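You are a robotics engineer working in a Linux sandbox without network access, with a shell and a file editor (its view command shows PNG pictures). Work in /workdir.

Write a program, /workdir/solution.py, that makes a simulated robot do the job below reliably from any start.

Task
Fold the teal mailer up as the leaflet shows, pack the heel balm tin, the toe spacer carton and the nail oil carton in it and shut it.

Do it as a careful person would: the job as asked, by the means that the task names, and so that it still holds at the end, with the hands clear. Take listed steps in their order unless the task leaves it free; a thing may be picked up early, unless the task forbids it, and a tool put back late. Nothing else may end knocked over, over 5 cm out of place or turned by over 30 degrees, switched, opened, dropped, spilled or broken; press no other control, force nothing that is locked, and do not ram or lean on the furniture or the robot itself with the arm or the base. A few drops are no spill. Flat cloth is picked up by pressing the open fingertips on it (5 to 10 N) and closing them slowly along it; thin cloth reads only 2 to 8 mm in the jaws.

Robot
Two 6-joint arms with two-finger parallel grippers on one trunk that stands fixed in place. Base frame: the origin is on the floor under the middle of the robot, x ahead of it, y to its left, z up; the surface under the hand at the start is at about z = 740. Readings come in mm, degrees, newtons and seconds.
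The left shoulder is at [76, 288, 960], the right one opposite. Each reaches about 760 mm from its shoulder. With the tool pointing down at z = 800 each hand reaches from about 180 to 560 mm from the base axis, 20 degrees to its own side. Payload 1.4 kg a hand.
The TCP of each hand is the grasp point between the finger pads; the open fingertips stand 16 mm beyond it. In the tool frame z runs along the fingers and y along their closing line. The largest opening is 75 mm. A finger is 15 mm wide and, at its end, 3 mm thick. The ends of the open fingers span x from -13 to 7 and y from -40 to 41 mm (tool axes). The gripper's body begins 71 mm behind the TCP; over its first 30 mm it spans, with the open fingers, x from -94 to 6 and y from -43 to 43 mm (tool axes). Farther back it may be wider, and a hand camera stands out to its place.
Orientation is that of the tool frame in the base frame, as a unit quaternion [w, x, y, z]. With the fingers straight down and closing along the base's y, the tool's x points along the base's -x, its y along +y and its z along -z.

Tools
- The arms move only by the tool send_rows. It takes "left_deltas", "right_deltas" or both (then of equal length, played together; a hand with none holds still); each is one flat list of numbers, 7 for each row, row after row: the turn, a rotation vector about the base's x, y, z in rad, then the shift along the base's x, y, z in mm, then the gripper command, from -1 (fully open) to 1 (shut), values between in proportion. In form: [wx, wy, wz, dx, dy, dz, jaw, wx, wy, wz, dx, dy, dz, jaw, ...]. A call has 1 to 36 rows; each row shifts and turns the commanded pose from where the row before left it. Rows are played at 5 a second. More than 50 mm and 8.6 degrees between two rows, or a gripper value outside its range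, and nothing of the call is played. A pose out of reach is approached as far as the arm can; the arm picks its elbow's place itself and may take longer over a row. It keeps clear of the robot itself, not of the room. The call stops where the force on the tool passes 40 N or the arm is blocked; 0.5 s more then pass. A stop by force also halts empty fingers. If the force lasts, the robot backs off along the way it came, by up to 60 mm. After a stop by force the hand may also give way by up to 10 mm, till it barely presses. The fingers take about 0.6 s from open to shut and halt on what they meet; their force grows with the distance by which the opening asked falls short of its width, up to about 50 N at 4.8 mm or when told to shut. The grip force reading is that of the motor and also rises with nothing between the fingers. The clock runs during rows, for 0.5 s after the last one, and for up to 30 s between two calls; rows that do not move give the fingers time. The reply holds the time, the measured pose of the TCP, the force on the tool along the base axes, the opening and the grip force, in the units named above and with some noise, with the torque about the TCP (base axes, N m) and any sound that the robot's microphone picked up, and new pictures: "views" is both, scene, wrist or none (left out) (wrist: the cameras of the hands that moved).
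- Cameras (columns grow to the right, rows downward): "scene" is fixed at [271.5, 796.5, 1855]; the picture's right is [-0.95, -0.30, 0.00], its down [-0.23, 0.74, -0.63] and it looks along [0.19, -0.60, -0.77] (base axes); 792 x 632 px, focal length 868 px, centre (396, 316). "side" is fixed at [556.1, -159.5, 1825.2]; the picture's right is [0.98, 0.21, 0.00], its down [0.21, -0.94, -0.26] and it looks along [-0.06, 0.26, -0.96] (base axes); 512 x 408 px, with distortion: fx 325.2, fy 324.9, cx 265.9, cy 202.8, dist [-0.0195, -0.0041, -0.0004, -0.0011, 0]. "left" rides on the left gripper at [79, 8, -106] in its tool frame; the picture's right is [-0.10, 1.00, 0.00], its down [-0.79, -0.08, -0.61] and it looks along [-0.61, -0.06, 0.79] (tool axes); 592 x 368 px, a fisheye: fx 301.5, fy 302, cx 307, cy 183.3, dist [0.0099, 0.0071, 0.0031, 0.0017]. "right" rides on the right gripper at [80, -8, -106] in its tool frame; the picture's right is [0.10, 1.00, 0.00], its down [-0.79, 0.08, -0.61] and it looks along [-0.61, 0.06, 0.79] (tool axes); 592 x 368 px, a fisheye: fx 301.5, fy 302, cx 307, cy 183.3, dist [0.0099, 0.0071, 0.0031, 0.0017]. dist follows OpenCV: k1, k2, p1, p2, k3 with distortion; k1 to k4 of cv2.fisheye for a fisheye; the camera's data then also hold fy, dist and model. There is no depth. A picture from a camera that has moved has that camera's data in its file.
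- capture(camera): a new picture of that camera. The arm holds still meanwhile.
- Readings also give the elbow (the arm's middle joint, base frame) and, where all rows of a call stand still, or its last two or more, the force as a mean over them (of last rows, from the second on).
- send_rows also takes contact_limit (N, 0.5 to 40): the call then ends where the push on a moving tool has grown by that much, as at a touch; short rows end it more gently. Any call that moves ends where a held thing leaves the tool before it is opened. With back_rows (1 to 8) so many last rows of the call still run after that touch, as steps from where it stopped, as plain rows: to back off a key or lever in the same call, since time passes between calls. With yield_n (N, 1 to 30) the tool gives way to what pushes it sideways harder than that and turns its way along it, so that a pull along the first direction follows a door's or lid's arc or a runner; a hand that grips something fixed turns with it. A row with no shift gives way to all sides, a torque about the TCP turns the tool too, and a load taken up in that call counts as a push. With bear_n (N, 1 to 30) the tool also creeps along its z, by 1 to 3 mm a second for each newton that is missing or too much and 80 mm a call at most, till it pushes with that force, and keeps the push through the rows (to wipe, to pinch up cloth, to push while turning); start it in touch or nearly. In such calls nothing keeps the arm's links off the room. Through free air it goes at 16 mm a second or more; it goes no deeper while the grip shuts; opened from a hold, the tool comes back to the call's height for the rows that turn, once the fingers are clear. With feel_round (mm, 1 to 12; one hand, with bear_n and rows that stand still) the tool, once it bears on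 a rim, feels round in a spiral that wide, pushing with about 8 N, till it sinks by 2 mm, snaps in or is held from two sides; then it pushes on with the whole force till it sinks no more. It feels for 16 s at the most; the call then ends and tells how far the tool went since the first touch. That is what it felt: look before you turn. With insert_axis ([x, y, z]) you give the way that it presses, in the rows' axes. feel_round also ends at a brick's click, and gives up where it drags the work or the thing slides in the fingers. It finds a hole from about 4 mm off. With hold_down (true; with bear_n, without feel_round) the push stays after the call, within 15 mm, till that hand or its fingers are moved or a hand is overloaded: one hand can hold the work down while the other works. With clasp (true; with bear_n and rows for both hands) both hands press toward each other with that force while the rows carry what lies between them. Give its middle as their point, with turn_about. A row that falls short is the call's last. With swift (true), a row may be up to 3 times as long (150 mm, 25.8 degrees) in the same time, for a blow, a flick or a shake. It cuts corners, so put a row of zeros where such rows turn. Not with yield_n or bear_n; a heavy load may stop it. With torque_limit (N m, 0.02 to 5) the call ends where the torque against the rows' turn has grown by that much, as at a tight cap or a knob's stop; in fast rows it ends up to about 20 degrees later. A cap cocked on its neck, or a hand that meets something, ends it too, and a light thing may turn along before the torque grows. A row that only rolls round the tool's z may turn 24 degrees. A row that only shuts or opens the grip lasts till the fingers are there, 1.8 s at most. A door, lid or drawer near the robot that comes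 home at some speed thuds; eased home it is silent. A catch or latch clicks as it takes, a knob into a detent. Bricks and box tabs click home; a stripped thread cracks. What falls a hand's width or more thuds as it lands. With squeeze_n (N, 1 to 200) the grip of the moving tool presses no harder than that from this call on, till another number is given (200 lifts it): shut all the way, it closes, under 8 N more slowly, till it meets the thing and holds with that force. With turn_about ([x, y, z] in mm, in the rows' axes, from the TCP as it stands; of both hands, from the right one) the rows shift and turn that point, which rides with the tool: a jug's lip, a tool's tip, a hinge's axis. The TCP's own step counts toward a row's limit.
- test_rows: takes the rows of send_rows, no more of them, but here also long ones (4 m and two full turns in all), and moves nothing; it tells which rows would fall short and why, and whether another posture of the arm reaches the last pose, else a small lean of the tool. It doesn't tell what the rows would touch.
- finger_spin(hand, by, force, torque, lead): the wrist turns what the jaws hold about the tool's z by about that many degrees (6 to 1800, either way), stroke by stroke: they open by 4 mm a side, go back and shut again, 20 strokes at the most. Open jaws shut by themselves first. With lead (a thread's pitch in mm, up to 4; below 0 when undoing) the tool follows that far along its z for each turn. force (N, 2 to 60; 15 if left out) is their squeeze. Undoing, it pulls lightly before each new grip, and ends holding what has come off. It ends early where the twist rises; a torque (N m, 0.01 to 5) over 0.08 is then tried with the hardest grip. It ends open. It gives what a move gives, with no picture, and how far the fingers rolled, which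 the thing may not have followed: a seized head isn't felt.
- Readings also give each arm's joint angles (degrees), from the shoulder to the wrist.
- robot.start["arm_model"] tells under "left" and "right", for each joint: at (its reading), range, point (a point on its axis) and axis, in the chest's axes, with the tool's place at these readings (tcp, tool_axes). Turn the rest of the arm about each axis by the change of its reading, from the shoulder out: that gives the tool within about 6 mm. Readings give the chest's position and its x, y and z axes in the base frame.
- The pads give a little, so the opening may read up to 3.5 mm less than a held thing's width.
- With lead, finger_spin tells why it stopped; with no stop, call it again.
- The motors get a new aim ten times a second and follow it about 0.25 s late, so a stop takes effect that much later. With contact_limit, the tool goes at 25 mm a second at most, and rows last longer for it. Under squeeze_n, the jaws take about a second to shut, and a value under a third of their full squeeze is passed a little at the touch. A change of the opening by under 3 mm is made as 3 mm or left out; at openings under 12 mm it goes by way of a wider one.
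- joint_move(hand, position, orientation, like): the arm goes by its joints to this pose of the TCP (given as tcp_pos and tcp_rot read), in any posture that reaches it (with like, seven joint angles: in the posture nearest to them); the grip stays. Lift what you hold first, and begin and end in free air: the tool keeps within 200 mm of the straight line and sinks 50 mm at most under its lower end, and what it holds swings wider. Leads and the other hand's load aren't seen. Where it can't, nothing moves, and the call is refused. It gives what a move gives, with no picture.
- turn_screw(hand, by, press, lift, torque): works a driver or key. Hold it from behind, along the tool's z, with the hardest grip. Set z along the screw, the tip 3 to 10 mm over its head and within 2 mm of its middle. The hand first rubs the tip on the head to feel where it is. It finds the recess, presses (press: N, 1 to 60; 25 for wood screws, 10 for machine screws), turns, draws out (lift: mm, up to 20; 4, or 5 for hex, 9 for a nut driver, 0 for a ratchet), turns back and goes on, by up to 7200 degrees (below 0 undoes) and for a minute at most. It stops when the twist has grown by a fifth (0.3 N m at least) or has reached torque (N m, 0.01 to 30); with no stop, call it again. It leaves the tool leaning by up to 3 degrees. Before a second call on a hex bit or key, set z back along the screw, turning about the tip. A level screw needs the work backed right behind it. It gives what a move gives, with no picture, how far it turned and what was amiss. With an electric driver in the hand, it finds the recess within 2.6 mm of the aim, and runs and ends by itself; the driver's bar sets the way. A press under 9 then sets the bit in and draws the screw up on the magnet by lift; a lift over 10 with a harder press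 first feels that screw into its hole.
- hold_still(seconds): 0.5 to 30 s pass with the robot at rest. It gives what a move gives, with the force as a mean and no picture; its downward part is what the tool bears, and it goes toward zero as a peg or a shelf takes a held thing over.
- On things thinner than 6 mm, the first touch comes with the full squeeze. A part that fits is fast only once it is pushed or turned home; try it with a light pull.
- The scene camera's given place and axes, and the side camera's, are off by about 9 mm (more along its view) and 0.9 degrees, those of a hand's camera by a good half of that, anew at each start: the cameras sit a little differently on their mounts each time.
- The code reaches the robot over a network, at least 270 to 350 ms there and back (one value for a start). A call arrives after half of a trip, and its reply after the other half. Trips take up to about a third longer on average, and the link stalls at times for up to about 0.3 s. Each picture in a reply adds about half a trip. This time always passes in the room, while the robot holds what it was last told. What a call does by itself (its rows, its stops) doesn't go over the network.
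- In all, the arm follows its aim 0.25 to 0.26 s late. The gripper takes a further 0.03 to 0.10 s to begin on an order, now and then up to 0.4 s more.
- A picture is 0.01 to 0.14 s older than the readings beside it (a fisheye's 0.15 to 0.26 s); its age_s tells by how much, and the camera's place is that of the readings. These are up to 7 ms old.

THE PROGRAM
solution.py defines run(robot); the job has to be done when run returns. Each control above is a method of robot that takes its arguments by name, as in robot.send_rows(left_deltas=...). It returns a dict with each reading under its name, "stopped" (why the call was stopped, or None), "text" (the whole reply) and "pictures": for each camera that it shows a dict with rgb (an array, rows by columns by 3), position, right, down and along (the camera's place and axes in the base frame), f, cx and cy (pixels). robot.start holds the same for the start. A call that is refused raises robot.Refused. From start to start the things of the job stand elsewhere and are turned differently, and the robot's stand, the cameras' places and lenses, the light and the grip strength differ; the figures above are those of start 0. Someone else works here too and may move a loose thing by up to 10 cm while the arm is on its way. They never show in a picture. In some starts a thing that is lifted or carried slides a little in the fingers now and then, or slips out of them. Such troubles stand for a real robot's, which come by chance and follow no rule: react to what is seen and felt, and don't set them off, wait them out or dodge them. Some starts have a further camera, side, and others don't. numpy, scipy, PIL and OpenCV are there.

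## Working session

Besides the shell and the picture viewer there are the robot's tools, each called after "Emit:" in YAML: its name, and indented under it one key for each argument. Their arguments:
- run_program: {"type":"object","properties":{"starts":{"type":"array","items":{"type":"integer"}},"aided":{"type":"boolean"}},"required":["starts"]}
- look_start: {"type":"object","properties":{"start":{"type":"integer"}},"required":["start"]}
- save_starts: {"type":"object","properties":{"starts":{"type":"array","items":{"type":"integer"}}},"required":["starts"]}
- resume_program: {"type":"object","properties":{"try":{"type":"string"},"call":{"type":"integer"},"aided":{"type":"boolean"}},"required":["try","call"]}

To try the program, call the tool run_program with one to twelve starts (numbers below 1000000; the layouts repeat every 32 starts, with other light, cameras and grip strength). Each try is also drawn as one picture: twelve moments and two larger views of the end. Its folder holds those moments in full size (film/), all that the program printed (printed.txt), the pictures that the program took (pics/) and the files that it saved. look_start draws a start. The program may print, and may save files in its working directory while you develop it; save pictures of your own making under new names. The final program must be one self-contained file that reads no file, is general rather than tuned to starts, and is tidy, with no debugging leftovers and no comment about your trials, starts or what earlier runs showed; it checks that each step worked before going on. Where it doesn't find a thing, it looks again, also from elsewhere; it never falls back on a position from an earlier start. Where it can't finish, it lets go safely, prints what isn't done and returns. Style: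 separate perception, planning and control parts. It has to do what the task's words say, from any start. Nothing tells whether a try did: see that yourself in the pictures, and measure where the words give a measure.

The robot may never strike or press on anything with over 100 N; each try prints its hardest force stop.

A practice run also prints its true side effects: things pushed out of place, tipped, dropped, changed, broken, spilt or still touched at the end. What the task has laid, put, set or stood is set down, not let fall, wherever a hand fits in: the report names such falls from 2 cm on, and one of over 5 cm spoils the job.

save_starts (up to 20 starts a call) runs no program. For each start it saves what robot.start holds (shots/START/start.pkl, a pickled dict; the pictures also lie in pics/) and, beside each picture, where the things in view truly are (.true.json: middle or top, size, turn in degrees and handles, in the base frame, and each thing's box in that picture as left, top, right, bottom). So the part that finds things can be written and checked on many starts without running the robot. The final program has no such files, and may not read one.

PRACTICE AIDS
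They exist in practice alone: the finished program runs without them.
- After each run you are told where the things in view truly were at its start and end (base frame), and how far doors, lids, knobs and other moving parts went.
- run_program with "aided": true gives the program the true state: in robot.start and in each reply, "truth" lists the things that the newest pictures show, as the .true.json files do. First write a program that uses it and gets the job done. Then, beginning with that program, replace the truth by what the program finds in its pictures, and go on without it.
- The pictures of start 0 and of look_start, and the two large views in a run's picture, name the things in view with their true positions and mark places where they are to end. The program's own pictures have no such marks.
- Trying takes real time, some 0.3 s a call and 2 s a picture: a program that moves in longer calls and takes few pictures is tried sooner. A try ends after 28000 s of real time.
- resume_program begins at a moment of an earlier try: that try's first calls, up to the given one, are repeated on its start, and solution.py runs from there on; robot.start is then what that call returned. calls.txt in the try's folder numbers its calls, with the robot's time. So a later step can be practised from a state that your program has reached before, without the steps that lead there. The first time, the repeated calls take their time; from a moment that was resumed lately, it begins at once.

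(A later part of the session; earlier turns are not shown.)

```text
truly, at the end (base frame, mm): teal mailer middle [382.0, 90.0, 741.0], turned -86.0 degrees; heel balm tin middle [381.0, 143.0, 752.0], turned 172.0 degrees; teal mailer inside top [386.0, 90.0, 743.0], turned -86.0 degrees; toe spacer carton middle [394.0, 32.0, 751.0], turned 6.0 degrees; nail oil carton middle [382.0, 81.0, 752.0], turned -176.0 degrees; teal mailer left wall top middle [375.0, 190.0, 805.0], turned to 88.3 degrees (shut 90.0, open 0.0); teal mailer left front ear middle [341.0, 188.0, 772.0], turned to 89.5 degrees (shut 90.0, open 0.0); teal mailer left outer wall middle [375.0, 193.0, 773.0], turned to 89.6 degrees (shut 90.0, open 0.0); teal mailer left lid wing middle [376.0, 182.0, 779.0], turned to 90.7 degrees (shut 90.0, open 0.0); teal mailer left inner wall middle [376.0, 186.0, 774.0], turned to 91.0 degrees (shut 90.0, open 0.0); teal mailer left back ear middle [409.0, 192.0, 771.0], turned to 89.6 degrees (shut 90.0, open 0.0); order board middle [526.0, -321.0, 744.0], turned 65.0 degrees; teal mailer lid middle [382.0, 90.0, 802.0], turned to 91.0 degrees (shut 90.0, open 0.0); teal mailer front wall middle [320.0, 86.0, 773.0], turned to 89.2 degrees (shut 90.0, open 0.0); teal mailer tuck flap middle [323.0, 86.0, 772.0], turned to 88.6 degrees (shut 90.0, open 0.0); teal mailer back wall middle [442.0, 94.0, 773.0], turned to 91.2 degrees (shut 90.0, open 0.0)
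truly, parts that move: teal mailer left front ear turns from 90 (shut) to 0 (open) degrees: -0 at the start, -14.3 to 163.1 on the way, 89.5 at the end; teal mailer front wall turns from 90 (shut) to 0 (open) degrees: 0 at the start, 0 to 144.8 on the way, 89.2 at the end; teal mailer left outer wall turns from 90 (shut) to 0 (open) degrees: 0 at the start, 0 to 90.4 on the way, 89.6 at the end; teal mailer left wall top turns from 90 (shut) to 0 (open) degrees: 0 at the start, 0 to 98.3 on the way, 88.3 at the end; teal mailer left inner wall turns from 90 (shut) to 0 (open) degrees: 0 at the start, 0 to 110.1 on the way, 91 at the end; teal mailer right front ear turns from 90 (shut) to 0 (open) degrees: -0 at the start, -14.3 to 171.2 on the way, 89.5 at the end; teal mailer left back ear turns from 90 (shut) to 0 (open) degrees: 0 at the start, -69.8 to 153.2 on the way, 89.6 at the end; teal mailer right outer wall turns from 90 (shut) to 0 (open) degrees: 0 at the start, 0 to 90.3 on the way, 89.6 at the end
UNDONE []
wall 09:06:11 09:37:08 calls 398 time 924.1 real 1857

start 234: the program ran to its end; ended at 892 s after 412 calls; force stops 0; side effects: none; picture: runs/098_start234/film.png
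truly, at the start (base frame, mm): teal mailer middle [372.0, 156.0, 741.0], turned -103.0 degrees; heel balm tin middle [511.0, -99.0, 756.0], turned 154.0 degrees; teal mailer inside top [375.0, 155.0, 743.0], turned -103.0 degrees; toe spacer carton middle [482.0, -175.0, 756.0], turned 159.0 degrees; nail oil carton middle [456.0, -245.0, 757.0], turned 164.0 degrees; teal mailer front wall middle [281.0, 176.0, 741.0], turned to 0.0 degrees (shut 90.0, open 0.0); teal mailer back wall middle [462.0, 135.0, 741.0], turned to -0.0 degrees (shut 90.0, open 0.0); teal mailer left outer wall middle [401.0, 288.0, 741.0], turned to 0.0 degrees (shut 90.0, open 0.0); teal mailer left front ear middle [310.0, 300.0, 741.0], turned to -0.0 degrees (shut 90.0, open 0.0); teal mailer right outer wall middle [342.0, 24.0, 741.0], turned to 0.0 degrees (shut 90.0, open 0.0); teal mailer left wall top middle [409.0, 322.0, 741.0], turned to 0.0 degrees (shut 90.0, open 0.0); teal mailer right front ear middle [254.0, 52.0, 741.0], turned to -0.0 degrees (shut 90.0, open 0.0); teal mailer left back ear middle [489.0, 260.0, 741.0], turned to 0.0 degrees (shut 90.0, open 0.0); teal mailer right back ear middle [433.0, 11.0, 741.0], turned to 0.0 degrees (shut 90.0, open 0.0); teal mailer right wall top middle [334.0, -10.0, 741.0], turned to 0.0 degrees (shut 90.0, open 0.0); teal mailer left inner wall middle [417.0, 355.0, 741.0], turned to 0.0 degrees (shut 90.0, open 0.0)
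truly, at the end (base frame, mm): teal mailer middle [386.0, 88.0, 741.0], turned -83.0 degrees; heel balm tin middle [373.0, 138.0, 752.0], turned 145.0 degrees; teal mailer inside top [390.0, 89.0, 743.0], turned -83.0 degrees; toe spacer carton middle [400.0, 36.0, 751.0], turned -171.0 degrees; nail oil carton middle [397.0, 85.0, 752.0], turned -172.0 degrees; teal mailer left wall top middle [374.0, 188.0, 805.0], turned to 87.6 degrees (shut 90.0, open 0.0); teal mailer left outer wall middle [373.0, 191.0, 773.0], turned to 89.6 degrees (shut 90.0, open 0.0); teal mailer left front ear middle [340.0, 183.0, 772.0], turned to 89.5 degrees (shut 90.0, open 0.0); teal mailer left lid wing middle [375.0, 179.0, 779.0], turned to 90.3 degrees (shut 90.0, open 0.0); teal mailer left inner wall middle [374.0, 184.0, 774.0], turned to 91.8 degrees (shut 90.0, open 0.0); teal mailer left back ear middle [407.0, 192.0, 771.0], turned to 89.6 degrees (shut 90.0, open 0.0); order board middle [483.0, -172.0, 744.0], turned 159.0 degrees; teal mailer lid middle [386.0, 88.0, 802.0], turned to 91.1 degrees (shut 90.0, open 0.0); teal mailer front wall middle [324.0, 81.0, 773.0], turned to 89.2 degrees (shut 90.0, open 0.0); teal mailer tuck flap middle [327.0, 81.0, 772.0], turned to 88.5 degrees (shut 90.0, open 0.0); teal mailer back wall middle [446.0, 95.0, 773.0], turned to 91.1 degrees (shut 90.0, open 0.0)
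truly, parts that move: teal mailer front wall turns from 90 (shut) to 0 (open) degrees: 0 at the start, 0 to 144.3 on the way, 89.2 at the end; teal mailer back wall turns from 90 (shut) to 0 (open) degrees: -0 at the start, -0.1 to 159.5 on the way, 91.1 at the end; teal mailer left outer wall turns from 90 (shut) to 0 (open) degrees: 0 at the start, 0 to 90.4 on the way, 89.6 at the end; teal mailer left front ear turns from 90 (shut) to 0 (open) degrees: -0 at the start, -13.3 to 170.9 on the way, 89.5 at the end; teal mailer right outer wall turns from 90 (shut) to 0 (open) degrees: 0 at the start, 0 to 90.4 on the way, 89.6 at the end; teal mailer left wall top turns from 90 (shut) to 0 (open) degrees: 0 at the start, 0 to 99 on the way, 87.6 at the end; teal mailer right front ear turns from 90 (shut) to 0 (open) degrees: -0 at the start, -13.3 to 170 on the way, 89.5 at the end; teal mailer left back ear turns from 90 (shut) to 0 (open) degrees: 0 at the start, -64.4 to 151.7 on the way, 89.6 at the end
UNDONE []
wall 09:06:35 09:36:42 calls 412 time 890.6 real 1806

start 235: the program ran to its end; ended at 997 s after 454 calls; force stops 0; side effects: none; picture: runs/098_start235/film.png
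truly, at the start (base frame, mm): teal mailer middle [403.0, 0.0, 741.0], turned -55.0 degrees; heel balm tin middle [325.0, -248.0, 756.0], turned -173.0 degrees; teal mailer inside top [406.0, 2.0, 743.0], turned -55.0 degrees; toe spacer carton middle [342.0, -327.0, 756.0], turned -168.0 degrees; nail oil carton middle [358.0, -400.0, 757.0], turned -163.0 degrees; teal mailer front wall middle [327.0, -53.0, 741.0], turned to 0.0 degrees (shut 90.0, open 0.0); teal mailer left front ear middle [255.0, 52.0, 741.0], turned to -0.0 degrees (shut 90.0, open 0.0); teal mailer left outer wall middle [326.0, 110.0, 741.0], turned to 0.0 degrees (shut 90.0, open 0.0); order board middle [341.0, -324.0, 744.0], turned -168.0 degrees; teal mailer left wall top middle [306.0, 139.0, 741.0], turned to 0.0 degrees (shut 90.0, open 0.0); teal mailer left inner wall middle [286.0, 167.0, 741.0], turned to 0.0 degrees (shut 90.0, open 0.0); teal mailer right front ear middle [401.0, -157.0, 741.0], turned to -0.0 degrees (shut 90.0, open 0.0); teal mailer back wall middle [480.0, 53.0, 741.0], turned to -0.0 degrees (shut 90.0, open 0.0); teal mailer left back ear middle [406.0, 157.0, 741.0], turned to 0.0 degrees (shut 90.0, open 0.0); teal mailer right outer wall middle [480.0, -111.0, 741.0], turned to 0.0 degrees (shut 90.0, open 0.0); teal mailer right wall top middle [500.0, -140.0, 741.0], turned to 0.0 degrees (shut 90.0, open 0.0)
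truly, at the end (base frame, mm): teal mailer middle [387.0, 97.0, 741.0], turned -85.0 degrees; heel balm tin middle [381.0, 150.0, 752.0], turned -59.0 degrees; teal mailer inside top [391.0, 97.0, 743.0], turned -85.0 degrees; toe spacer carton middle [392.0, 39.0, 751.0], turned -177.0 degrees; nail oil carton middle [395.0, 87.0, 752.0], turned -173.0 degrees; order board middle [341.0, -324.0, 744.0], turned -168.0 degrees; teal mailer left wall top middle [379.0, 196.0, 805.0], turned to 82.7 degrees (shut 90.0, open 0.0); teal mailer left outer wall middle [378.0, 200.0, 773.0], turned to 89.6 degrees (shut 90.0, open 0.0); teal mailer left front ear middle [344.0, 193.0, 772.0], turned to 89.5 degrees (shut 90.0, open 0.0); teal mailer left lid wing middle [380.0, 189.0, 779.0], turned to 89.6 degrees (shut 90.0, open 0.0); teal mailer left inner wall middle [379.0, 193.0, 774.0], turned to 96.6 degrees (shut 90.0, open 0.0); teal mailer left back ear middle [412.0, 199.0, 771.0], turned to 89.6 degrees (shut 90.0, open 0.0); teal mailer lid middle [388.0, 97.0, 802.0], turned to 91.5 degrees (shut 90.0, open 0.0); teal mailer front wall middle [325.0, 91.0, 773.0], turned to 89.4 degrees (shut 90.0, open 0.0); teal mailer tuck flap middle [329.0, 92.0, 772.0], turned to 88.1 degrees (shut 90.0, open 0.0); teal mailer back wall middle [448.0, 102.0, 773.0], turned to 90.7 degrees (shut 90.0, open 0.0)
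truly, parts that move: teal mailer front wall turns from 90 (shut) to 0 (open) degrees: 0 at the start, 0 to 144.9 on the way, 89.4 at the end; teal mailer left front ear turns from 90 (shut) to 0 (open) degrees: -0 at the start, -14.5 to 167.5 on the way, 89.5 at the end; teal mailer left outer wall turns from 90 (shut) to 0 (open) degrees: 0 at the start, 0 to 90.4 on the way, 89.6 at the end; teal mailer left wall top turns from 90 (shut) to 0 (open) degrees: 0 at the start, 0 to 98.3 on the way, 82.7 at the end; teal mailer left inner wall turns from 90 (shut) to 0 (open) degrees: 0 at the start, 0 to 108 on the way, 96.6 at the end; teal mailer right front ear turns from 90 (shut) to 0 (open) degrees: -0 at the start, -14.5 to 170.7 on the way, 89.5 at the end; teal mailer back wall turns from 90 (shut) to 0 (open) degrees: -0 at the start, -0.1 to 158.6 on the way, 90.7 at the end; teal mailer left back ear turns from 90 (shut) to 0 (open) degrees: 0 at the start, -60.8 to 163.2 on the way, 89.6 at the end
stopped
wall 09:06:11 09:37:27 calls 454 time 994.8 real 1876

start 236: the program ran to its end; ended at 1018 s after 440 calls; force stops 0; side effects: none; picture: runs/098_start236/film.png
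truly, at the start (base frame, mm): teal mailer middle [432.0, 80.0, 741.0], turned -110.0 degrees; heel balm tin middle [512.0, -217.0, 756.0], turned 178.0 degrees; teal mailer inside top [436.0, 79.0, 743.0], turned -110.0 degrees; toe spacer carton middle [516.0, -298.0, 756.0], turned -177.0 degrees; nail oil carton middle [520.0, -373.0, 757.0], turned -172.0 degrees; teal mailer right front ear middle [303.0, -9.0, 741.0], turned to -0.0 degrees (shut 90.0, open 0.0); teal mailer right outer wall middle [387.0, -47.0, 741.0], turned to 0.0 degrees (shut 90.0, open 0.0); teal mailer front wall middle [345.0, 111.0, 741.0], turned to 0.0 degrees (shut 90.0, open 0.0); teal mailer right wall top middle [376.0, -80.0, 741.0], turned to 0.0 degrees (shut 90.0, open 0.0); teal mailer right inner wall middle [364.0, -112.0, 741.0], turned to 0.0 degrees (shut 90.0, open 0.0); order board middle [516.0, -295.0, 744.0], turned -177.0 degrees; teal mailer right back ear middle [476.0, -71.0, 741.0], turned to 0.0 degrees (shut 90.0, open 0.0); teal mailer back wall middle [520.0, 49.0, 741.0], turned to -0.0 degrees (shut 90.0, open 0.0); teal mailer left front ear middle [388.0, 231.0, 741.0], turned to -0.0 degrees (shut 90.0, open 0.0); teal mailer left outer wall middle [477.0, 207.0, 741.0], turned to 0.0 degrees (shut 90.0, open 0.0); teal mailer right lid wing middle [569.0, -91.0, 741.0], turned to 0.0 degrees (shut 90.0, open 0.0)
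truly, at the end (base frame, mm): teal mailer middle [374.0, 81.0, 741.0], turned -86.0 degrees; heel balm tin middle [374.0, 139.0, 752.0], turned -109.0 degrees; teal mailer inside top [378.0, 81.0, 743.0], turned -86.0 degrees; toe spacer carton middle [389.0, 24.0, 751.0], turned -177.0 degrees; nail oil carton middle [377.0, 77.0, 752.0], turned -175.0 degrees; teal mailer left wall top middle [367.0, 181.0, 805.0], turned to 89.0 degrees (shut 90.0, open 0.0); teal mailer left front ear middle [332.0, 179.0, 772.0], turned to 89.5 degrees (shut 90.0, open 0.0); teal mailer left outer wall middle [366.0, 184.0, 773.0], turned to 89.6 degrees (shut 90.0, open 0.0); teal mailer left lid wing middle [367.0, 172.0, 779.0], turned to 91.3 degrees (shut 90.0, open 0.0); teal mailer left inner wall middle [367.0, 177.0, 774.0], turned to 90.3 degrees (shut 90.0, open 0.0); teal mailer left back ear middle [400.0, 183.0, 771.0], turned to 89.6 degrees (shut 90.0, open 0.0); order board middle [516.0, -295.0, 744.0], turned -177.0 degrees; teal mailer lid middle [374.0, 81.0, 802.0], turned to 91.1 degrees (shut 90.0, open 0.0); teal mailer front wall middle [312.0, 77.0, 773.0], turned to 89.2 degrees (shut 90.0, open 0.0); teal mailer tuck flap middle [315.0, 77.0, 772.0], turned to 88.5 degrees (shut 90.0, open 0.0); teal mailer right wall top middle [381.0, -19.0, 805.0], turned to 86.9 degrees (shut 90.0, open 0.0)
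truly, parts that move: teal mailer right front ear turns from 90 (shut) to 0 (open) degrees: -0 at the start, -13.7 to 170.2 on the way, 89.5 at the end; teal mailer right outer wall turns from 90 (shut) to 0 (open) degrees: 0 at the start, 0 to 90.4 on the way, 89.6 at the end; teal mailer front wall turns from 90 (shut) to 0 (open) degrees: 0 at the start, 0 to 144.5 on the way, 89.2 at the end; teal mailer right wall top turns from 90 (shut) to 0 (open) degrees: 0 at the start, 0 to 97.9 on the way, 86.9 at the end; teal mailer right inner wall turns from 90 (shut) to 0 (open) degrees: 0 at the start, 0 to 110.4 on the way, 92.4 at the end; teal mailer right back ear turns from 90 (shut) to 0 (open) degrees: 0 at the start, -54.6 to 155.7 on the way, 89.6 at the end; teal mailer back wall turns from 90 (shut) to 0 (open) degrees: -0 at the start, -0 to 156.4 on the way, 91.1 at the end; teal mailer left front ear turns from 90 (shut) to 0 (open) degrees: -0 at the start, -13.7 to 171.5 on the way, 89.5 at the end
pack the heel balm tin: the right arm was stopped: stopped in row 6 (right hand): the held thing left the tool; the commanded pose is now the measured one
UNDONE []
wall 09:06:37 09:40:33 calls 440 time 1015.8 real 2036

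start 237: the program ran to its end; ended at 887 s after 416 calls; force stops 0; side effects: none; picture: runs/098_start237/film.png
truly, at the start (base frame, mm): teal mailer middle [446.0, 69.0, 741.0], turned -108.0 degrees; heel balm tin middle [354.0, -211.0, 756.0], turned 172.0 degrees; teal mailer inside top [450.0, 68.0, 743.0], turned -108.0 degrees; toe spacer carton middle [351.0, -292.0, 756.0], turned 178.0 degrees; nail oil carton middle [347.0, -367.0, 757.0], turned -177.0 degrees; teal mailer right front ear middle [319.0, -23.0, 741.0], turned to -0.0 degrees (shut 90.0, open 0.0); teal mailer front wall middle [358.0, 99.0, 741.0], turned to 0.0 degrees (shut 90.0, open 0.0); teal mailer right outer wall middle [403.0, -59.0, 741.0], turned to 0.0 degrees (shut 90.0, open 0.0); order board middle [351.0, -289.0, 744.0], turned 177.0 degrees; teal mailer right wall top middle [392.0, -92.0, 741.0], turned to 0.0 degrees (shut 90.0, open 0.0); teal mailer right inner wall middle [381.0, -124.0, 741.0], turned to 0.0 degrees (shut 90.0, open 0.0); teal mailer left front ear middle [400.0, 219.0, 741.0], turned to -0.0 degrees (shut 90.0, open 0.0); teal mailer right back ear middle [493.0, -81.0, 741.0], turned to 0.0 degrees (shut 90.0, open 0.0); teal mailer left outer wall middle [489.0, 197.0, 741.0], turned to 0.0 degrees (shut 90.0, open 0.0); teal mailer back wall middle [534.0, 40.0, 741.0], turned to -0.0 degrees (shut 90.0, open 0.0); teal mailer left wall top middle [500.0, 230.0, 741.0], turned to 0.0 degrees (shut 90.0, open 0.0)
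truly, at the end (base frame, mm): teal mailer middle [396.0, 73.0, 741.0], turned -86.0 degrees; heel balm tin middle [400.0, 124.0, 752.0], turned 173.0 degrees; teal mailer inside top [400.0, 73.0, 743.0], turned -86.0 degrees; toe spacer carton middle [409.0, 9.0, 751.0], turned -171.0 degrees; nail oil carton middle [411.0, 59.0, 752.0], turned -176.0 degrees; order board middle [344.0, -291.0, 744.0], turned -180.0 degrees; teal mailer left wall top middle [389.0, 173.0, 805.0], turned to 83.2 degrees (shut 90.0, open 0.0); teal mailer left outer wall middle [389.0, 176.0, 773.0], turned to 89.6 degrees (shut 90.0, open 0.0); teal mailer left front ear middle [355.0, 170.0, 772.0], turned to 89.5 degrees (shut 90.0, open 0.0); teal mailer left lid wing middle [390.0, 165.0, 779.0], turned to 89.2 degrees (shut 90.0, open 0.0); teal mailer left inner wall middle [389.0, 169.0, 774.0], turned to 96.1 degrees (shut 90.0, open 0.0); teal mailer left back ear middle [422.0, 175.0, 771.0], turned to 89.6 degrees (shut 90.0, open 0.0); teal mailer lid middle [396.0, 73.0, 802.0], turned to 91.3 degrees (shut 90.0, open 0.0); teal mailer front wall middle [334.0, 69.0, 773.0], turned to 89.4 degrees (shut 90.0, open 0.0); teal mailer tuck flap middle [337.0, 69.0, 772.0], turned to 88.3 degrees (shut 90.0, open 0.0); teal mailer back wall middle [456.0, 77.0, 773.0], turned to 90.9 degrees (shut 90.0, open 0.0)
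truly, parts that move: teal mailer right front ear turns from 90 (shut) to 0 (open) degrees: -0 at the start, -14 to 168.9 on the way, 89.5 at the end; teal mailer front wall turns from 90 (shut) to 0 (open) degrees: 0 at the start, 0 to 144.7 on the way, 89.4 at the end; teal mailer right outer wall turns from 90 (shut) to 0 (open) degrees: 0 at the start, 0 to 90.4 on the way, 89.6 at the end; teal mailer right wall top turns from 90 (shut) to 0 (open) degrees: 0 at the start, 0 to 95.7 on the way, 89.5 at the end; teal mailer right inner wall turns from 90 (shut) to 0 (open) degrees: 0 at the start, 0 to 110 on the way, 89.8 at the end; teal mailer left front ear turns from 90 (shut) to 0 (open) degrees: -0 at the start, -14 to 169.3 on the way, 89.5 at the end; teal mailer right back ear turns from 90 (shut) to 0 (open) degrees: 0 at the start, -61.9 to 154 on the way, 89.6 at the end; teal mailer left outer wall turns from 90 (shut) to 0 (open) degrees: 0 at the start, 0 to 90.1 on the way, 89.6 at the end
UNDONE []
wall 09:06:36 09:35:58 calls 416 time 884.9 real 1761
```

```bash
cd /workdir && awk '/# shut the lid/{p=1} p' runs/098_start229/trace.txt | cut -c1-220 | head -200
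```

```text
# shut the lid @362 t=817 real=1713
 = bend_lid Lbox=11@10/19 lean=-29 along=44 tilt=-6 side=1 camera=-1 
      ~363 travel l at [42 44 232] short [1 -0 1] w 31.9
   [365] look l 0.90 [383 82 4] err [6 3 -1]  
      ~366 move l at [-16 44 156] short [0 -1 -6] w 32.3
   [367] peek [383 82 4] err [6 3 -0] ba=91(-2) li=29(+3) tu=84(+11) 
      ~368 move l at [-35 44 85] short [2 -1 5] w 43.3
   [369] peek [382 82 4] err [7 3 -0] li=81(-1) tu=54(+16) 
      ~370 move l at [-1 44 141] short [2 -1 2] w 43.3
   [371] peek [382 82 4] err [6 3 -1] li=45(-5) 
      ~372 move l at [3 63 186] short [1 -3 1] w 43.3
   [373] peek [382 82 4] err [6 3 -1]  
      ~374 travel l at [-46 280 271] short [1 -1 1] w 43.3
   [377] look lr 0.94 [382 82 4] err [7 2 0]  
# shut the lid @377 t=848 real=1759
 = lead_tuck_in Rtrunk=5@11/24 lean=23 along=17 stop_u=15 stop_v=45 stop_camera=160 side=-1 camera=-1 stiffness=1 
      ~378 travel r at [-58 17 177] short [-1 -2 2] w 46.0
   [380] look r 0.95 [382 82 4] err [7 3 -0]  
      ~381 move r at [-58 17 142] short [-1 -3 -3] w 46.0
   [382] peek [382 82 4] err [7 3 0]  
      ~383 travel l at [86 17 80] short [1 1 1] w 0.0
   [385] look l 0.92 [382 82 4] err [6 3 -0]  
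      ~386 move l at [63 17 50] short [2 -1 3] w 0.0
   [387] peek [382 82 4] err [6 3 -0]  
      ~388 move r at [-46 17 94] short [4 -5 5] w 46.4
   [389] peek [388 85 1] err [1 0 2] li=63(-6) tu=97(+21) 
      ~390 move r at [-52 17 70] short [0 -8 -6] w 33.8
   [391] peek [390 85 1] err [-1 -0 2] fr=91(-1) li=70(+0) tu=94(+20) 
      ~392 move r at [-39 17 80] short [0 -2 7] w 45.2
   [393] peek [387 85 1] err [1 -0 2] li=86(-6) tu=54(+44) 
      ~394 move l at [86 17 80] short [-0 0 -1] w 0.0
   [395] peek [387 85 1] err [1 -0 2]  
      ~396 move r at [-40 17 71] short [1 -3 1] w 45.2
   [397] peek [387 85 1] err [1 -0 2] tu=46(+48) 
      ~398 move r at [-52 2 116] short [-3 -5 -4] w 45.2
   [399] peek [387 85 1] err [2 -0 2] li=62(+23) 
      ~400 move r at [-52 2 116] short [-1 -4 -4] w 74.9
   [401] peek [391 86 1] err [-3 -1 2]  
      ~402 travel l at [-46 280 271] short [3 -2 1] w 0.0
      ~403 travel r at [-88 -442 271] short [2 -0 -4] w 74.9
   [406] look lr 0.92 moved[35 -35 8] [415 48 12] err [8 1 -1] li=42(-1) 
# shut the lid @406 t=894 real=1851
 = carry Lbox=-18@7/25 REFUSED lean=21 along=0 tilt=13 left camera=1 [400 85 3]
 = carry Lbox=-18@7/23 REFUSED lean=21 along=0 tilt=13 left camera=1 [406 76 5]
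 = carry Lbox=-18@7/21 REFUSED lean=21 along=0 tilt=13 left camera=1 [412 67 7]
 = carry Rbox=-18@7/20 REFUSED lean=21 along=-55 tilt=13 right camera=-1 [415 63 8]
 = lead_tuck_in Lik=8@0/24 lean=22 along=22 stop_u=15 stop_v=48 stop_camera=165 side=-1 camera=-1 stiffness=1 
      ~407 travel r at [-53 22 187] short [-1 -4 7] w 46.0
   [409] look r 0.94 [415 48 12] err [8 2 -0]  
      ~410 move r at [-52 22 153] short [-1 -3 -2] w 46.0
   [411] peek [415 48 12] err [7 2 -0] tu=48(+2) 
      ~412 travel l at [87 22 80] short [-0 3 1] w 0.0
   [414] look l 0.90 [415 48 12] err [8 2 -0]  
      ~415 move l at [64 22 50] short [4 0 2] w 0.0
   [416] peek [415 48 12] err [8 2 -0]  
      ~417 move r at [-45 22 95] short [10 0 14] w 46.4
   [418] peek [422 48 11] err [2 2 -0] li=80(-23) tu=66(+52) 
      ~419 move r at [-51 22 71] short [3 -0 1] w 34.6
   [420] peek [423 48 11] err [0 2 0] li=85(-15) 
      ~421 move r at [-38 22 81] short [4 1 9] w 45.6
   [422] peek [420 48 12] err [3 2 -0] tu=54(+44) 
      ~423 move l at [87 22 80] short [1 -2 -1] w 0.0
   [424] peek [420 48 12] err [3 2 -0]  
      ~425 move r at [-39 22 72] short [4 -1 2] w 45.2
   [426] peek [420 48 12] err [3 2 -0] li=87(-2) tu=44(+50) 
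      ~427 move r at [-52 7 117] short [-3 -3 -4] w 45.2
   [428] peek [419 48 12] err [4 2 -0] li=62(+23) tu=47(+47) 
      ~429 move r at [-52 7 117] short [-3 -2 -3] w 74.9
   [430] peek [420 48 12] err [3 1 -1] li=59(+26) 
      ~431 travel l at [-34 325 271] short [2 -1 4] w 0.0
      ~432 travel r at [-176 -384 271] short [1 -1 -2] w 74.9
   [435] look lr 0.95 moved[9 -4 3] [423 45 14] err [10 1 0] li=48(-1) 
# shut the lid @435 t=956 real=1960
 = carry Lbox=-15@22/25 REFUSED lean=5 along=-22 tilt=13 left camera=1 [400 85 3]
 = carry Lbox=-15@20/23 REFUSED lean=5 along=-22 tilt=13 left camera=1 [408 75 6]
 = carry Lbox=-15@18/21 REFUSED lean=5 along=-22 tilt=13 left camera=1 [416 66 9]
 = carry Lbox=-15@17/20 REFUSED lean=5 along=-22 tilt=13 left camera=1 [420 61 10]
 = lead_tuck_in Lik=8@0/24 lean=23 along=22 stop_u=15 stop_v=48 stop_camera=164 side=-1 camera=-1 stiffness=0 
      ~436 travel r at [-63 22 173] short [-0 -4 1] w 46.0
   [438] look r 0.95 [423 45 14] err [8 1 0]  
      ~439 move r at [-62 22 139] short [2 -1 0] w 46.0
   [440] peek [424 45 14] err [8 1 0] li=50(-3) tu=49(+1) 
      ~442 travel l at [87 22 80] short [1 1 -4] w 0.0
   [444] look l 0.94 [424 45 14] err [9 2 0]  
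      ~445 move l at [63 22 50] short [3 -1 4] w 0.0
   [446] peek [424 45 14] err [9 2 0]  
      ~447 move r at [-46 22 94] short [9 -0 12] w 46.4
   [448] peek [430 46 13] err [2 0 1] li=75(-18) tu=78(+40) 
      ~449 move r at [-52 22 70] short [-0 0 -2] w 34.2
   [450] peek [431 47 14] err [1 0 1] li=86(-16) tu=56(+58) 
      ~451 move r at [-39 22 80] short [4 4 8] w 45.2
   [452] peek [428 46 14] err [4 0 1] tu=51(+47) 
      ~453 move l at [86 22 80] short [1 -3 3] w 0.0
   [454] peek [428 46 14] err [4 0 1]  
      ~455 move r at [-40 22 71] short [0 1 1] w 45.2
   [456] peek [430 48 13] err [2 -1 1] tu=41(+53) 
      ~457 move r at [-52 7 116] short [-2 -0 -0] w 45.2
   [458] peek [430 48 13] err [2 -1 2] li=63(+22) tu=46(+48) 
      ~459 move r at [-52 7 116] short [0 1 1] w 74.9
   [460] peek [435 49 13] err [-3 -3 2]  
      ~461 travel l at [-25 331 271] short [3 -2 3] w 0.0
      ~462 travel r at [-203 -369 271] short [1 -1 1] w 74.9
   [465] look lr 0.96 moved[16 -1 0] [439 45 14] err [10 1 1] li=54(-1) 
# shut the lid @465 t=1018 real=2056
 = carry Lbox=-18@22/25 REFUSED lean=3 along=55 tilt=13 left camera=1 [400 85 3]
 = carry Lbox=-18@20/23 REFUSED lean=3 along=55 tilt=13 left camera=1 [412 75 6]
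 = carry Lbox=-18@18/21 REFUSED lean=3 along=55 tilt=13 left camera=1 [424 65 9]
 = carry Lbox=-18@17/20 REFUSED lean=3 along=55 tilt=13 left camera=1 [430 60 10]
 = lead_tuck_in Lik=8@0/23 lean=22 along=23 stop_u=13 stop_v=48 stop_camera=166 side=-1 camera=-1 stiffness=1 
      ~466 travel r at [-69 23 162] short [-2 -1 4] w 46.0
   [468] look r 0.95 [439 45 14] err [9 1 0]  
      ~469 move r at [-69 23 126] short [-2 0 -3] w 46.0
   [470] peek [439 45 14] err [9 1 0] tu=48(+2) 
      ~471 travel l at [87 23 80] short [-0 2 0] w 0.0
   [473] look l 0.94 [439 45 14] err [9 1 0]  
      ~474 move l at [63 23 50] short [-0 1 2] w 0.0
   [475] peek [439 45 14] err [9 1 0]  
      ~476 move r at [-46 23 94] short [4 -1 4] w 46.4
   [477] peek [446 48 12] err [2 -2 2] li=77(-20) tu=67(+51) 
      ~478 move r at [-52 23 69] short [-1 -2 -2] w 33.8
   [479] peek [448 48 12] err [0 -2 2] li=85(-15) tu=62(+52) 
      ~480 move r at [-39 23 79] short [2 2 7] w 44.8
   [481] peek [446 48 13] err [2 -1 2] tu=52(+46) 
      ~482 move l at [86 23 80] short [-0 -1 0] w 0.0
   [483] peek [446 48 13] err [2 -1 2]  
      ~484 move r at [-40 23 71] short [2 2 0] w 44.8
   [485] peek [446 48 13] err [2 -1 2] li=87(-2) tu=44(+50) 
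      ~486 move r at [-53 8 116] short [-3 -1 -5] w 44.8
   [487] peek [445 47 13] err [3 -1 2] li=62(+23) tu=46(+48) 
      ~488 move r at [-53 8 116] short [-1 -1 -4] w 74.9
   [489] peek [448 48 12] err [0 -2 2] li=60(+24) 
      ~490 travel l at [-40 335 271] short [-1 -2 -1] w 0.0
      ~492 travel r at [-219 -365 271] short [3 -0 -0] w 74.9
   [495] look lr 0.96 moved[13 -1 -0] [452 45 14] err [9 0 0] li=54(-1) 
# shut the lid @495 t=1081 real=2158
 = carry Lbox=-18@4/25 REFUSED lean=6 along=-66 tilt=13 left camera=1 [400 85 3]
 = carry Rbox=-17@4/23 REFUSED lean=6 along=49 tilt=13 right camera=-1 [415 75 6]
 = carry Rbox=-17@4/21 REFUSED lean=6 along=51 tilt=13 right camera=-1 [430 65 9]
 = carry Lbox=-18@4/20 REFUSED lean=6 along=-66 tilt=13 left camera=1 [438 60 10]
 = lead_tuck_in Lik=8@0/22 lean=22 along=24 stop_u=11 stop_v=50 stop_camera=164 side=-1 camera=-1 stiffness=1 
      ~497 travel r at [-70 24 160] short [-3 -6 -0] w 46.0
   [499] look r 0.94 [452 45 14] err [8 0 -0]  
      ~500 move r at [-70 24 126] short [-1 -3 -2] w 46.0
   [501] peek [452 45 14] err [8 0 -0] tu=49(+1) 
      ~502 travel l at [86 24 80] short [1 2 -0] w 0.0
   [504] look l 0.93 [452 45 14] err [9 1 0]  
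      ~505 move l at [63 24 50] short [2 0 4] w 0.0
   [506] peek [452 45 14] err [9 1 0]  
      ~507 move r at [-47 24 93] short [5 0 6] w 46.0
   [508] peek [456 46 12] err [5 -0 2] li=81(-24) tu=59(+59) 
      ~509 move r at [-53 24 69] short [-1 -0 -5] w 34.2
   [510] peek [458 46 12] err [3 -0 2] li=86(-16) tu=53(+61) 
      ~511 move r at [-39 24 79] short [4 1 7] w 45.2
   [512] peek [455 47 13] err [6 -1 1] tu=51(+47) 
      ~513 move l at [86 24 80] short [0 -1 2] w 0.0
   [514] peek [455 47 13] err [6 -1 1]  
      ~515 move r at [-40 24 70] short [4 1 -0] w 44.8
   [516] peek [455 47 13] err [6 -1 1] tu=44(+50) 
      ~517 move r at [-53 9 115] short [-4 -2 -4] w 45.2
   [518] peek [455 47 13] err [6 -1 1] li=63(+22) tu=46(+48) 
      ~519 move r at [-53 9 115] short [-3 -2 -3] w 74.9
   [520] peek [456 47 12] err [5 -1 2] li=60(+25) 
      ~521 travel l at [-54 338 271] short [-2 -0 3] w 0.0
      ~522 travel r at [-229 -362 271] short [2 1 -1] w 74.9
   [525] look lr 0.96 [457 47 13] err [9 0 -0] li=54(-1) 
# shut the lid @525 t=1142 real=2261
 = carry Lbox=-13@22/25 REFUSED lean=41 along=67 tilt=13 left camera=1 [400 85 3]
 = carry Lbox=-13@20/23 REFUSED lean=41 along=67 tilt=13 left camera=1 [416 76 5]
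 = carry Lbox=-13@18/21 REFUSED lean=40 along=69 tilt=13 left camera=1 [433 66 8]
 = carry Lbox=-13@17/20 REFUSED lean=42 along=66 tilt=13 left camera=1 [441 62 9]
 = lead_tuck_in Lik=8@0/22 lean=22 along=30 stop_u=9 stop_v=50 stop_camera=159 side=-1 camera=-1 stiffness=0 
      ~526 travel r at [-70 30 160] short [1 -4 0] w 46.0
   [528] look r 0.94 [456 47 13] err [9 1 -0]  
      ~529 move r at [-70 30 125] short [1 -2 0] w 46.0
   [530] peek [456 47 13] err [9 1 -0] tu=50(-0) 
      ~532 travel l at [86 30 80] short [3 2 0] w 0.0
   [534] look l 0.93 [456 47 12] err [10 1 0]  
      ~535 move l at [63 30 50] short [3 -0 2] w 0.0
   [536] peek [456 47 13] err [10 1 0]  
      ~537 move r at [-47 30 93] short [4 -1 7] w 46.4
   [538] peek [463 48 12] err [2 1 1] li=79(-22) tu=64(+54) 
      ~539 move r at [-53 30 68] short [-1 -1 -3] w 33.8
   [540] peek [465 48 12] err [1 0 1] li=86(-16) tu=59(+55) 
      ~541 move r at [-40 30 78] short [2 3 7] w 44.8
   [542] peek [463 48 12] err [3 1 0] tu=50(+48) 
      ~543 move l at [86 30 80] short [-1 -2 -1] w 0.0
   [544] peek [463 48 12] err [3 1 0]  
      ~545 move r at [-41 30 70] short [-2 1 -0] w 44.8
   [546] peek [465 49 11] err [1 -1 2] tu=41(+53) 
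      ~547 move r at [-53 15 115] short [-6 -2 -2] w 44.8
   [548] peek [464 49 12] err [1 -1 1] li=64(+21) tu=46(+48) 
      ~549 move r at [-53 15 115] short [-4 -1 -1] w 74.9
   [550] peek [468 49 11] err [-2 -1 2]  
      ~551 travel l at [-66 336 271] short [1 -0 3] w 0.0
      ~552 travel r at [-227 -368 271] short [2 -1 -3] w 74.9
   [555] look lr 0.95 moved[15 -1 -0] [471 46 12] err [10 1 1] li=55(-1) 
# shut the lid @555 t=1205 real=2364
 = carry Lbox=-18@4/25 REFUSED lean=7 along=-67 tilt=13 left camera=1 [400 85 3]
 = carry Lbox=-18@4/23 REFUSED lean=2 along=0 tilt=13 left camera=1 [420 76 5]
 = carry Lbox=-18@4/21 REFUSED lean=2 along=0 tilt=13 left camera=1 [440 66 8]
```

```bash
cd /workdir && awk '/# shut the lid/{p=1} p' runs/098_start235/trace.txt | cut -c1-220 | head -150
```

```text
# shut the lid @333 t=768 real=1545
 = bend_lid Lik=10@10/19 lean=-20 along=15 tilt=-5 side=1 camera=-1 
      ~334 travel l at [50 15 232] short [-1 1 1] w 32.0
   [336] look l 0.96 [398 95 3] err [-10 -4 -1]  
      ~337 move l at [-17 15 156] short [-1 -1 -6] w 32.2
   [338] peek [398 95 3] err [-10 -4 -1] ba=91(-2) li=28(+4) tu=87(+8) 
      ~339 move l at [-35 15 84] short [3 -1 4] w 46.2
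   [340] peek [398 95 3] err [-10 -4 -1] li=81(-1) tu=57(+13) 
      ~341 move l at [-1 15 141] short [1 -2 1] w 46.2
   [342] peek [398 95 4] err [-11 -4 -1] li=45(-4) 
      ~343 move l at [2 29 189] short [0 -1 -0] w 46.2
   [344] peek [398 95 4] err [-11 -4 -1]  
      ~345 travel l at [-51 272 271] short [2 1 -1] w 46.2
   [348] look lr 0.95 [398 95 4] err [-9 -4 -1]  
# shut the lid @348 t=798 real=1598
 = lead_tuck_in Rtrunk=10@11/23 lean=26 along=22 stop_u=13 stop_v=46 stop_camera=166 side=-1 camera=-1 stiffness=1 
      ~349 travel r at [-59 22 175] short [2 -2 -1] w 46.0
   [351] look r 0.97 [398 95 4] err [-10 -4 -2]  
      ~352 move r at [-58 22 141] short [1 -1 -2] w 46.0
   [353] peek [398 95 3] err [-9 -4 -1]  
      ~354 travel l at [87 22 80] short [-2 2 -1] w 0.0
   [356] look l 0.90 [398 95 3] err [-10 -5 -1]  
      ~357 move l at [63 22 50] short [3 -0 3] w 0.0
   [358] peek [398 95 3] err [-10 -5 -1]  
      ~359 move r at [-47 22 93] short [-0 4 4] w 46.2
   [360] peek [398 95 3] err [-10 -5 -1] li=54(+3) tu=116(+2) 
      ~361 move r at [-53 22 68] short [-5 3 -5] w 32.7
   [362] peek [398 95 3] err [-10 -5 -1] li=69(+1) tu=122(-8) 
      ~363 move r at [-40 22 79] short [-10 -2 -5] w 44.9
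   [364] peek [390 97 5] err [-2 -6 -3] fr=88(+2) li=78(+2) tu=98(-0) 
      ~365 move l at [86 22 80] short [2 0 0] w 0.0
   [366] peek [390 97 4] err [-2 -6 -3]  
      ~367 move r at [-41 22 70] short [-10 -2 -12] w 44.9
   [368] peek [390 97 4] err [-2 -6 -3]  
      ~369 move r at [-53 5 114] short [-1 -1 -2] w 45.3
   [370] peek [387 97 5] err [1 -6 -3]  
      ~371 move r at [-53 5 114] short [1 1 1] w 75.0
   [372] peek [387 97 5] err [1 -6 -3]  
      ~373 travel l at [-52 272 271] short [5 1 2] w 0.0
      ~374 travel r at [-77 -450 271] short [1 1 -1] w 75.0
   [377] look lr 0.94 moved[-10 2 2] [387 97 5] err [-8 -4 -1] tu=98(-9) 
# shut the lid @377 t=847 real=1687
 = press_lid Lik=12@0/9 v=0 lean_u=-10 lean_v=0 camera=180 right push=14 
      ~378 travel r at [-39 0 120] short [1 -1 -1] w 0.0
   [380] look r 0.95 [387 97 5] err [-9 -4 -1] tu=98(-8) 
      ~381 move r at [-40 -0 63] short [4 -1 1] w 0.0
      ~382 move r at [-47 0 113] short [-1 -1 1] w 0.0
   [384] look r 0.95 [387 97 5] err [-9 -4 -1] fr=89(+1) li=91(-2) tu=88(+0) 
      ~385 travel r at [-79 -450 271] short [0 1 -0] w 0.0
   [388] look lr 0.93 [387 97 5] err [-10 -4 -2]  
# shut the lid @388 t=869 real=1714
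 = press_lid Lik=12@0/9 v=0 lean_u=-10 lean_v=0 camera=180 right push=18 
      ~389 travel r at [-42 -0 97] short [0 -3 -0] w 0.0
   [391] look r 0.95 [387 97 5] err [-10 -4 -1]  
      ~392 move r at [-40 0 63] short [4 0 1] w 0.0
      ~393 move r at [-47 0 113] short [0 1 0] w 0.0
   [395] look r 0.94 [387 97 5] err [-10 -4 -1]  
      ~396 travel r at [-79 -450 271] short [2 -0 0] w 0.0
   [399] look lr 0.92 [387 97 5] err [-10 -4 -2]  
# shut the lid @399 t=890 real=1740
 = press_lid Lik=11@0/9 v=0 lean_u=-10 lean_v=0 camera=180 right push=22 
      ~400 travel r at [-42 -0 98] short [2 -3 -1] w 0.0
   [402] look r 0.95 [387 97 5] err [-10 -4 -1]  
      ~403 move r at [-40 0 63] short [6 -0 1] w 0.0
      ~404 move r at [-47 0 113] short [0 -0 0] w 0.0
   [406] look r 0.96 [387 97 5] err [-10 -4 -1]  
      ~407 travel r at [-79 -450 271] short [2 -0 -1] w 0.0
   [410] look lr 0.92 [387 97 5] err [-10 -4 -2]  
# shut the lid @410 t=911 real=1767
 = press_lid Lik=11@0/9 v=0 lean_u=-10 lean_v=0 camera=180 right push=22 
      ~411 travel r at [-42 -0 98] short [1 -4 -1] w 0.0
   [413] look r 0.95 [387 97 5] err [-10 -4 -1]  
      ~414 move r at [-40 0 63] short [6 -0 1] w 0.0
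      ~415 move r at [-47 0 113] short [1 -0 2] w 0.0
   [417] look r 0.94 [387 97 5] err [-10 -4 -1]  
      ~418 travel r at [-79 -450 271] short [1 0 1] w 0.0
   [421] look lr 0.92 [387 97 5] err [-10 -4 -2]  
# shut the lid @421 t=932 real=1793
 = press_lid Lik=11@0/9 v=0 lean_u=-10 lean_v=0 camera=180 right push=22 
      ~422 travel r at [-42 -0 98] short [3 -1 -0] w 0.0
   [424] look r 0.94 [387 97 5] err [-10 -4 -1]  
      ~425 move r at [-40 -0 63] short [4 -0 1] w 0.0
      ~426 move r at [-47 -0 113] short [-1 -1 -0] w 0.0
   [428] look r 0.95 [387 97 5] err [-10 -4 -1]  
      ~429 travel r at [-79 -450 271] short [2 0 -1] w 0.0
   [432] look lr 0.94 [387 97 5] err [-10 -4 -2]  
# shut the lid @432 t=953 real=1821
 = press_lid Lik=11@0/9 v=0 lean_u=-10 lean_v=0 camera=180 right push=22 
      ~433 travel r at [-42 0 98] short [1 -3 -2] w 0.0
   [435] look r 0.94 [387 97 5] err [-10 -4 -1]  
      ~436 move r at [-40 -0 63] short [7 2 1] w 0.0
      ~437 move r at [-47 -0 113] short [0 1 3] w 0.0
   [439] look r 0.96 [387 97 5] err [-10 -3 -1]  
      ~440 travel r at [-79 -450 271] short [3 -1 3] w 0.0
   [443] look lr 0.92 [387 97 5] err [-10 -4 -2]  
# shut the lid @443 t=974 real=1849
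 = press_lid Lik=11@0/9 v=0 lean_u=-10 lean_v=0 camera=180 right push=22 
      ~444 travel r at [-42 -0 98] short [1 -4 -1] w 0.0
   [446] look r 0.94 [387 97 5] err [-10 -3 -1]  
      ~447 move r at [-40 0 63] short [5 1 1] w 0.0
      ~448 move r at [-47 0 113] short [2 1 3] w 0.0
   [450] look r 0.96 [387 97 5] err [-10 -3 -1]  
      ~451 travel r at [-79 -451 271] short [3 -0 1] w 0.0
   [454] look lr 0.93 [387 97 5] err [-10 -3 -2]  
stopped
wall 09:06:11 09:37:27 calls 454 time 994.8 real 1876
```

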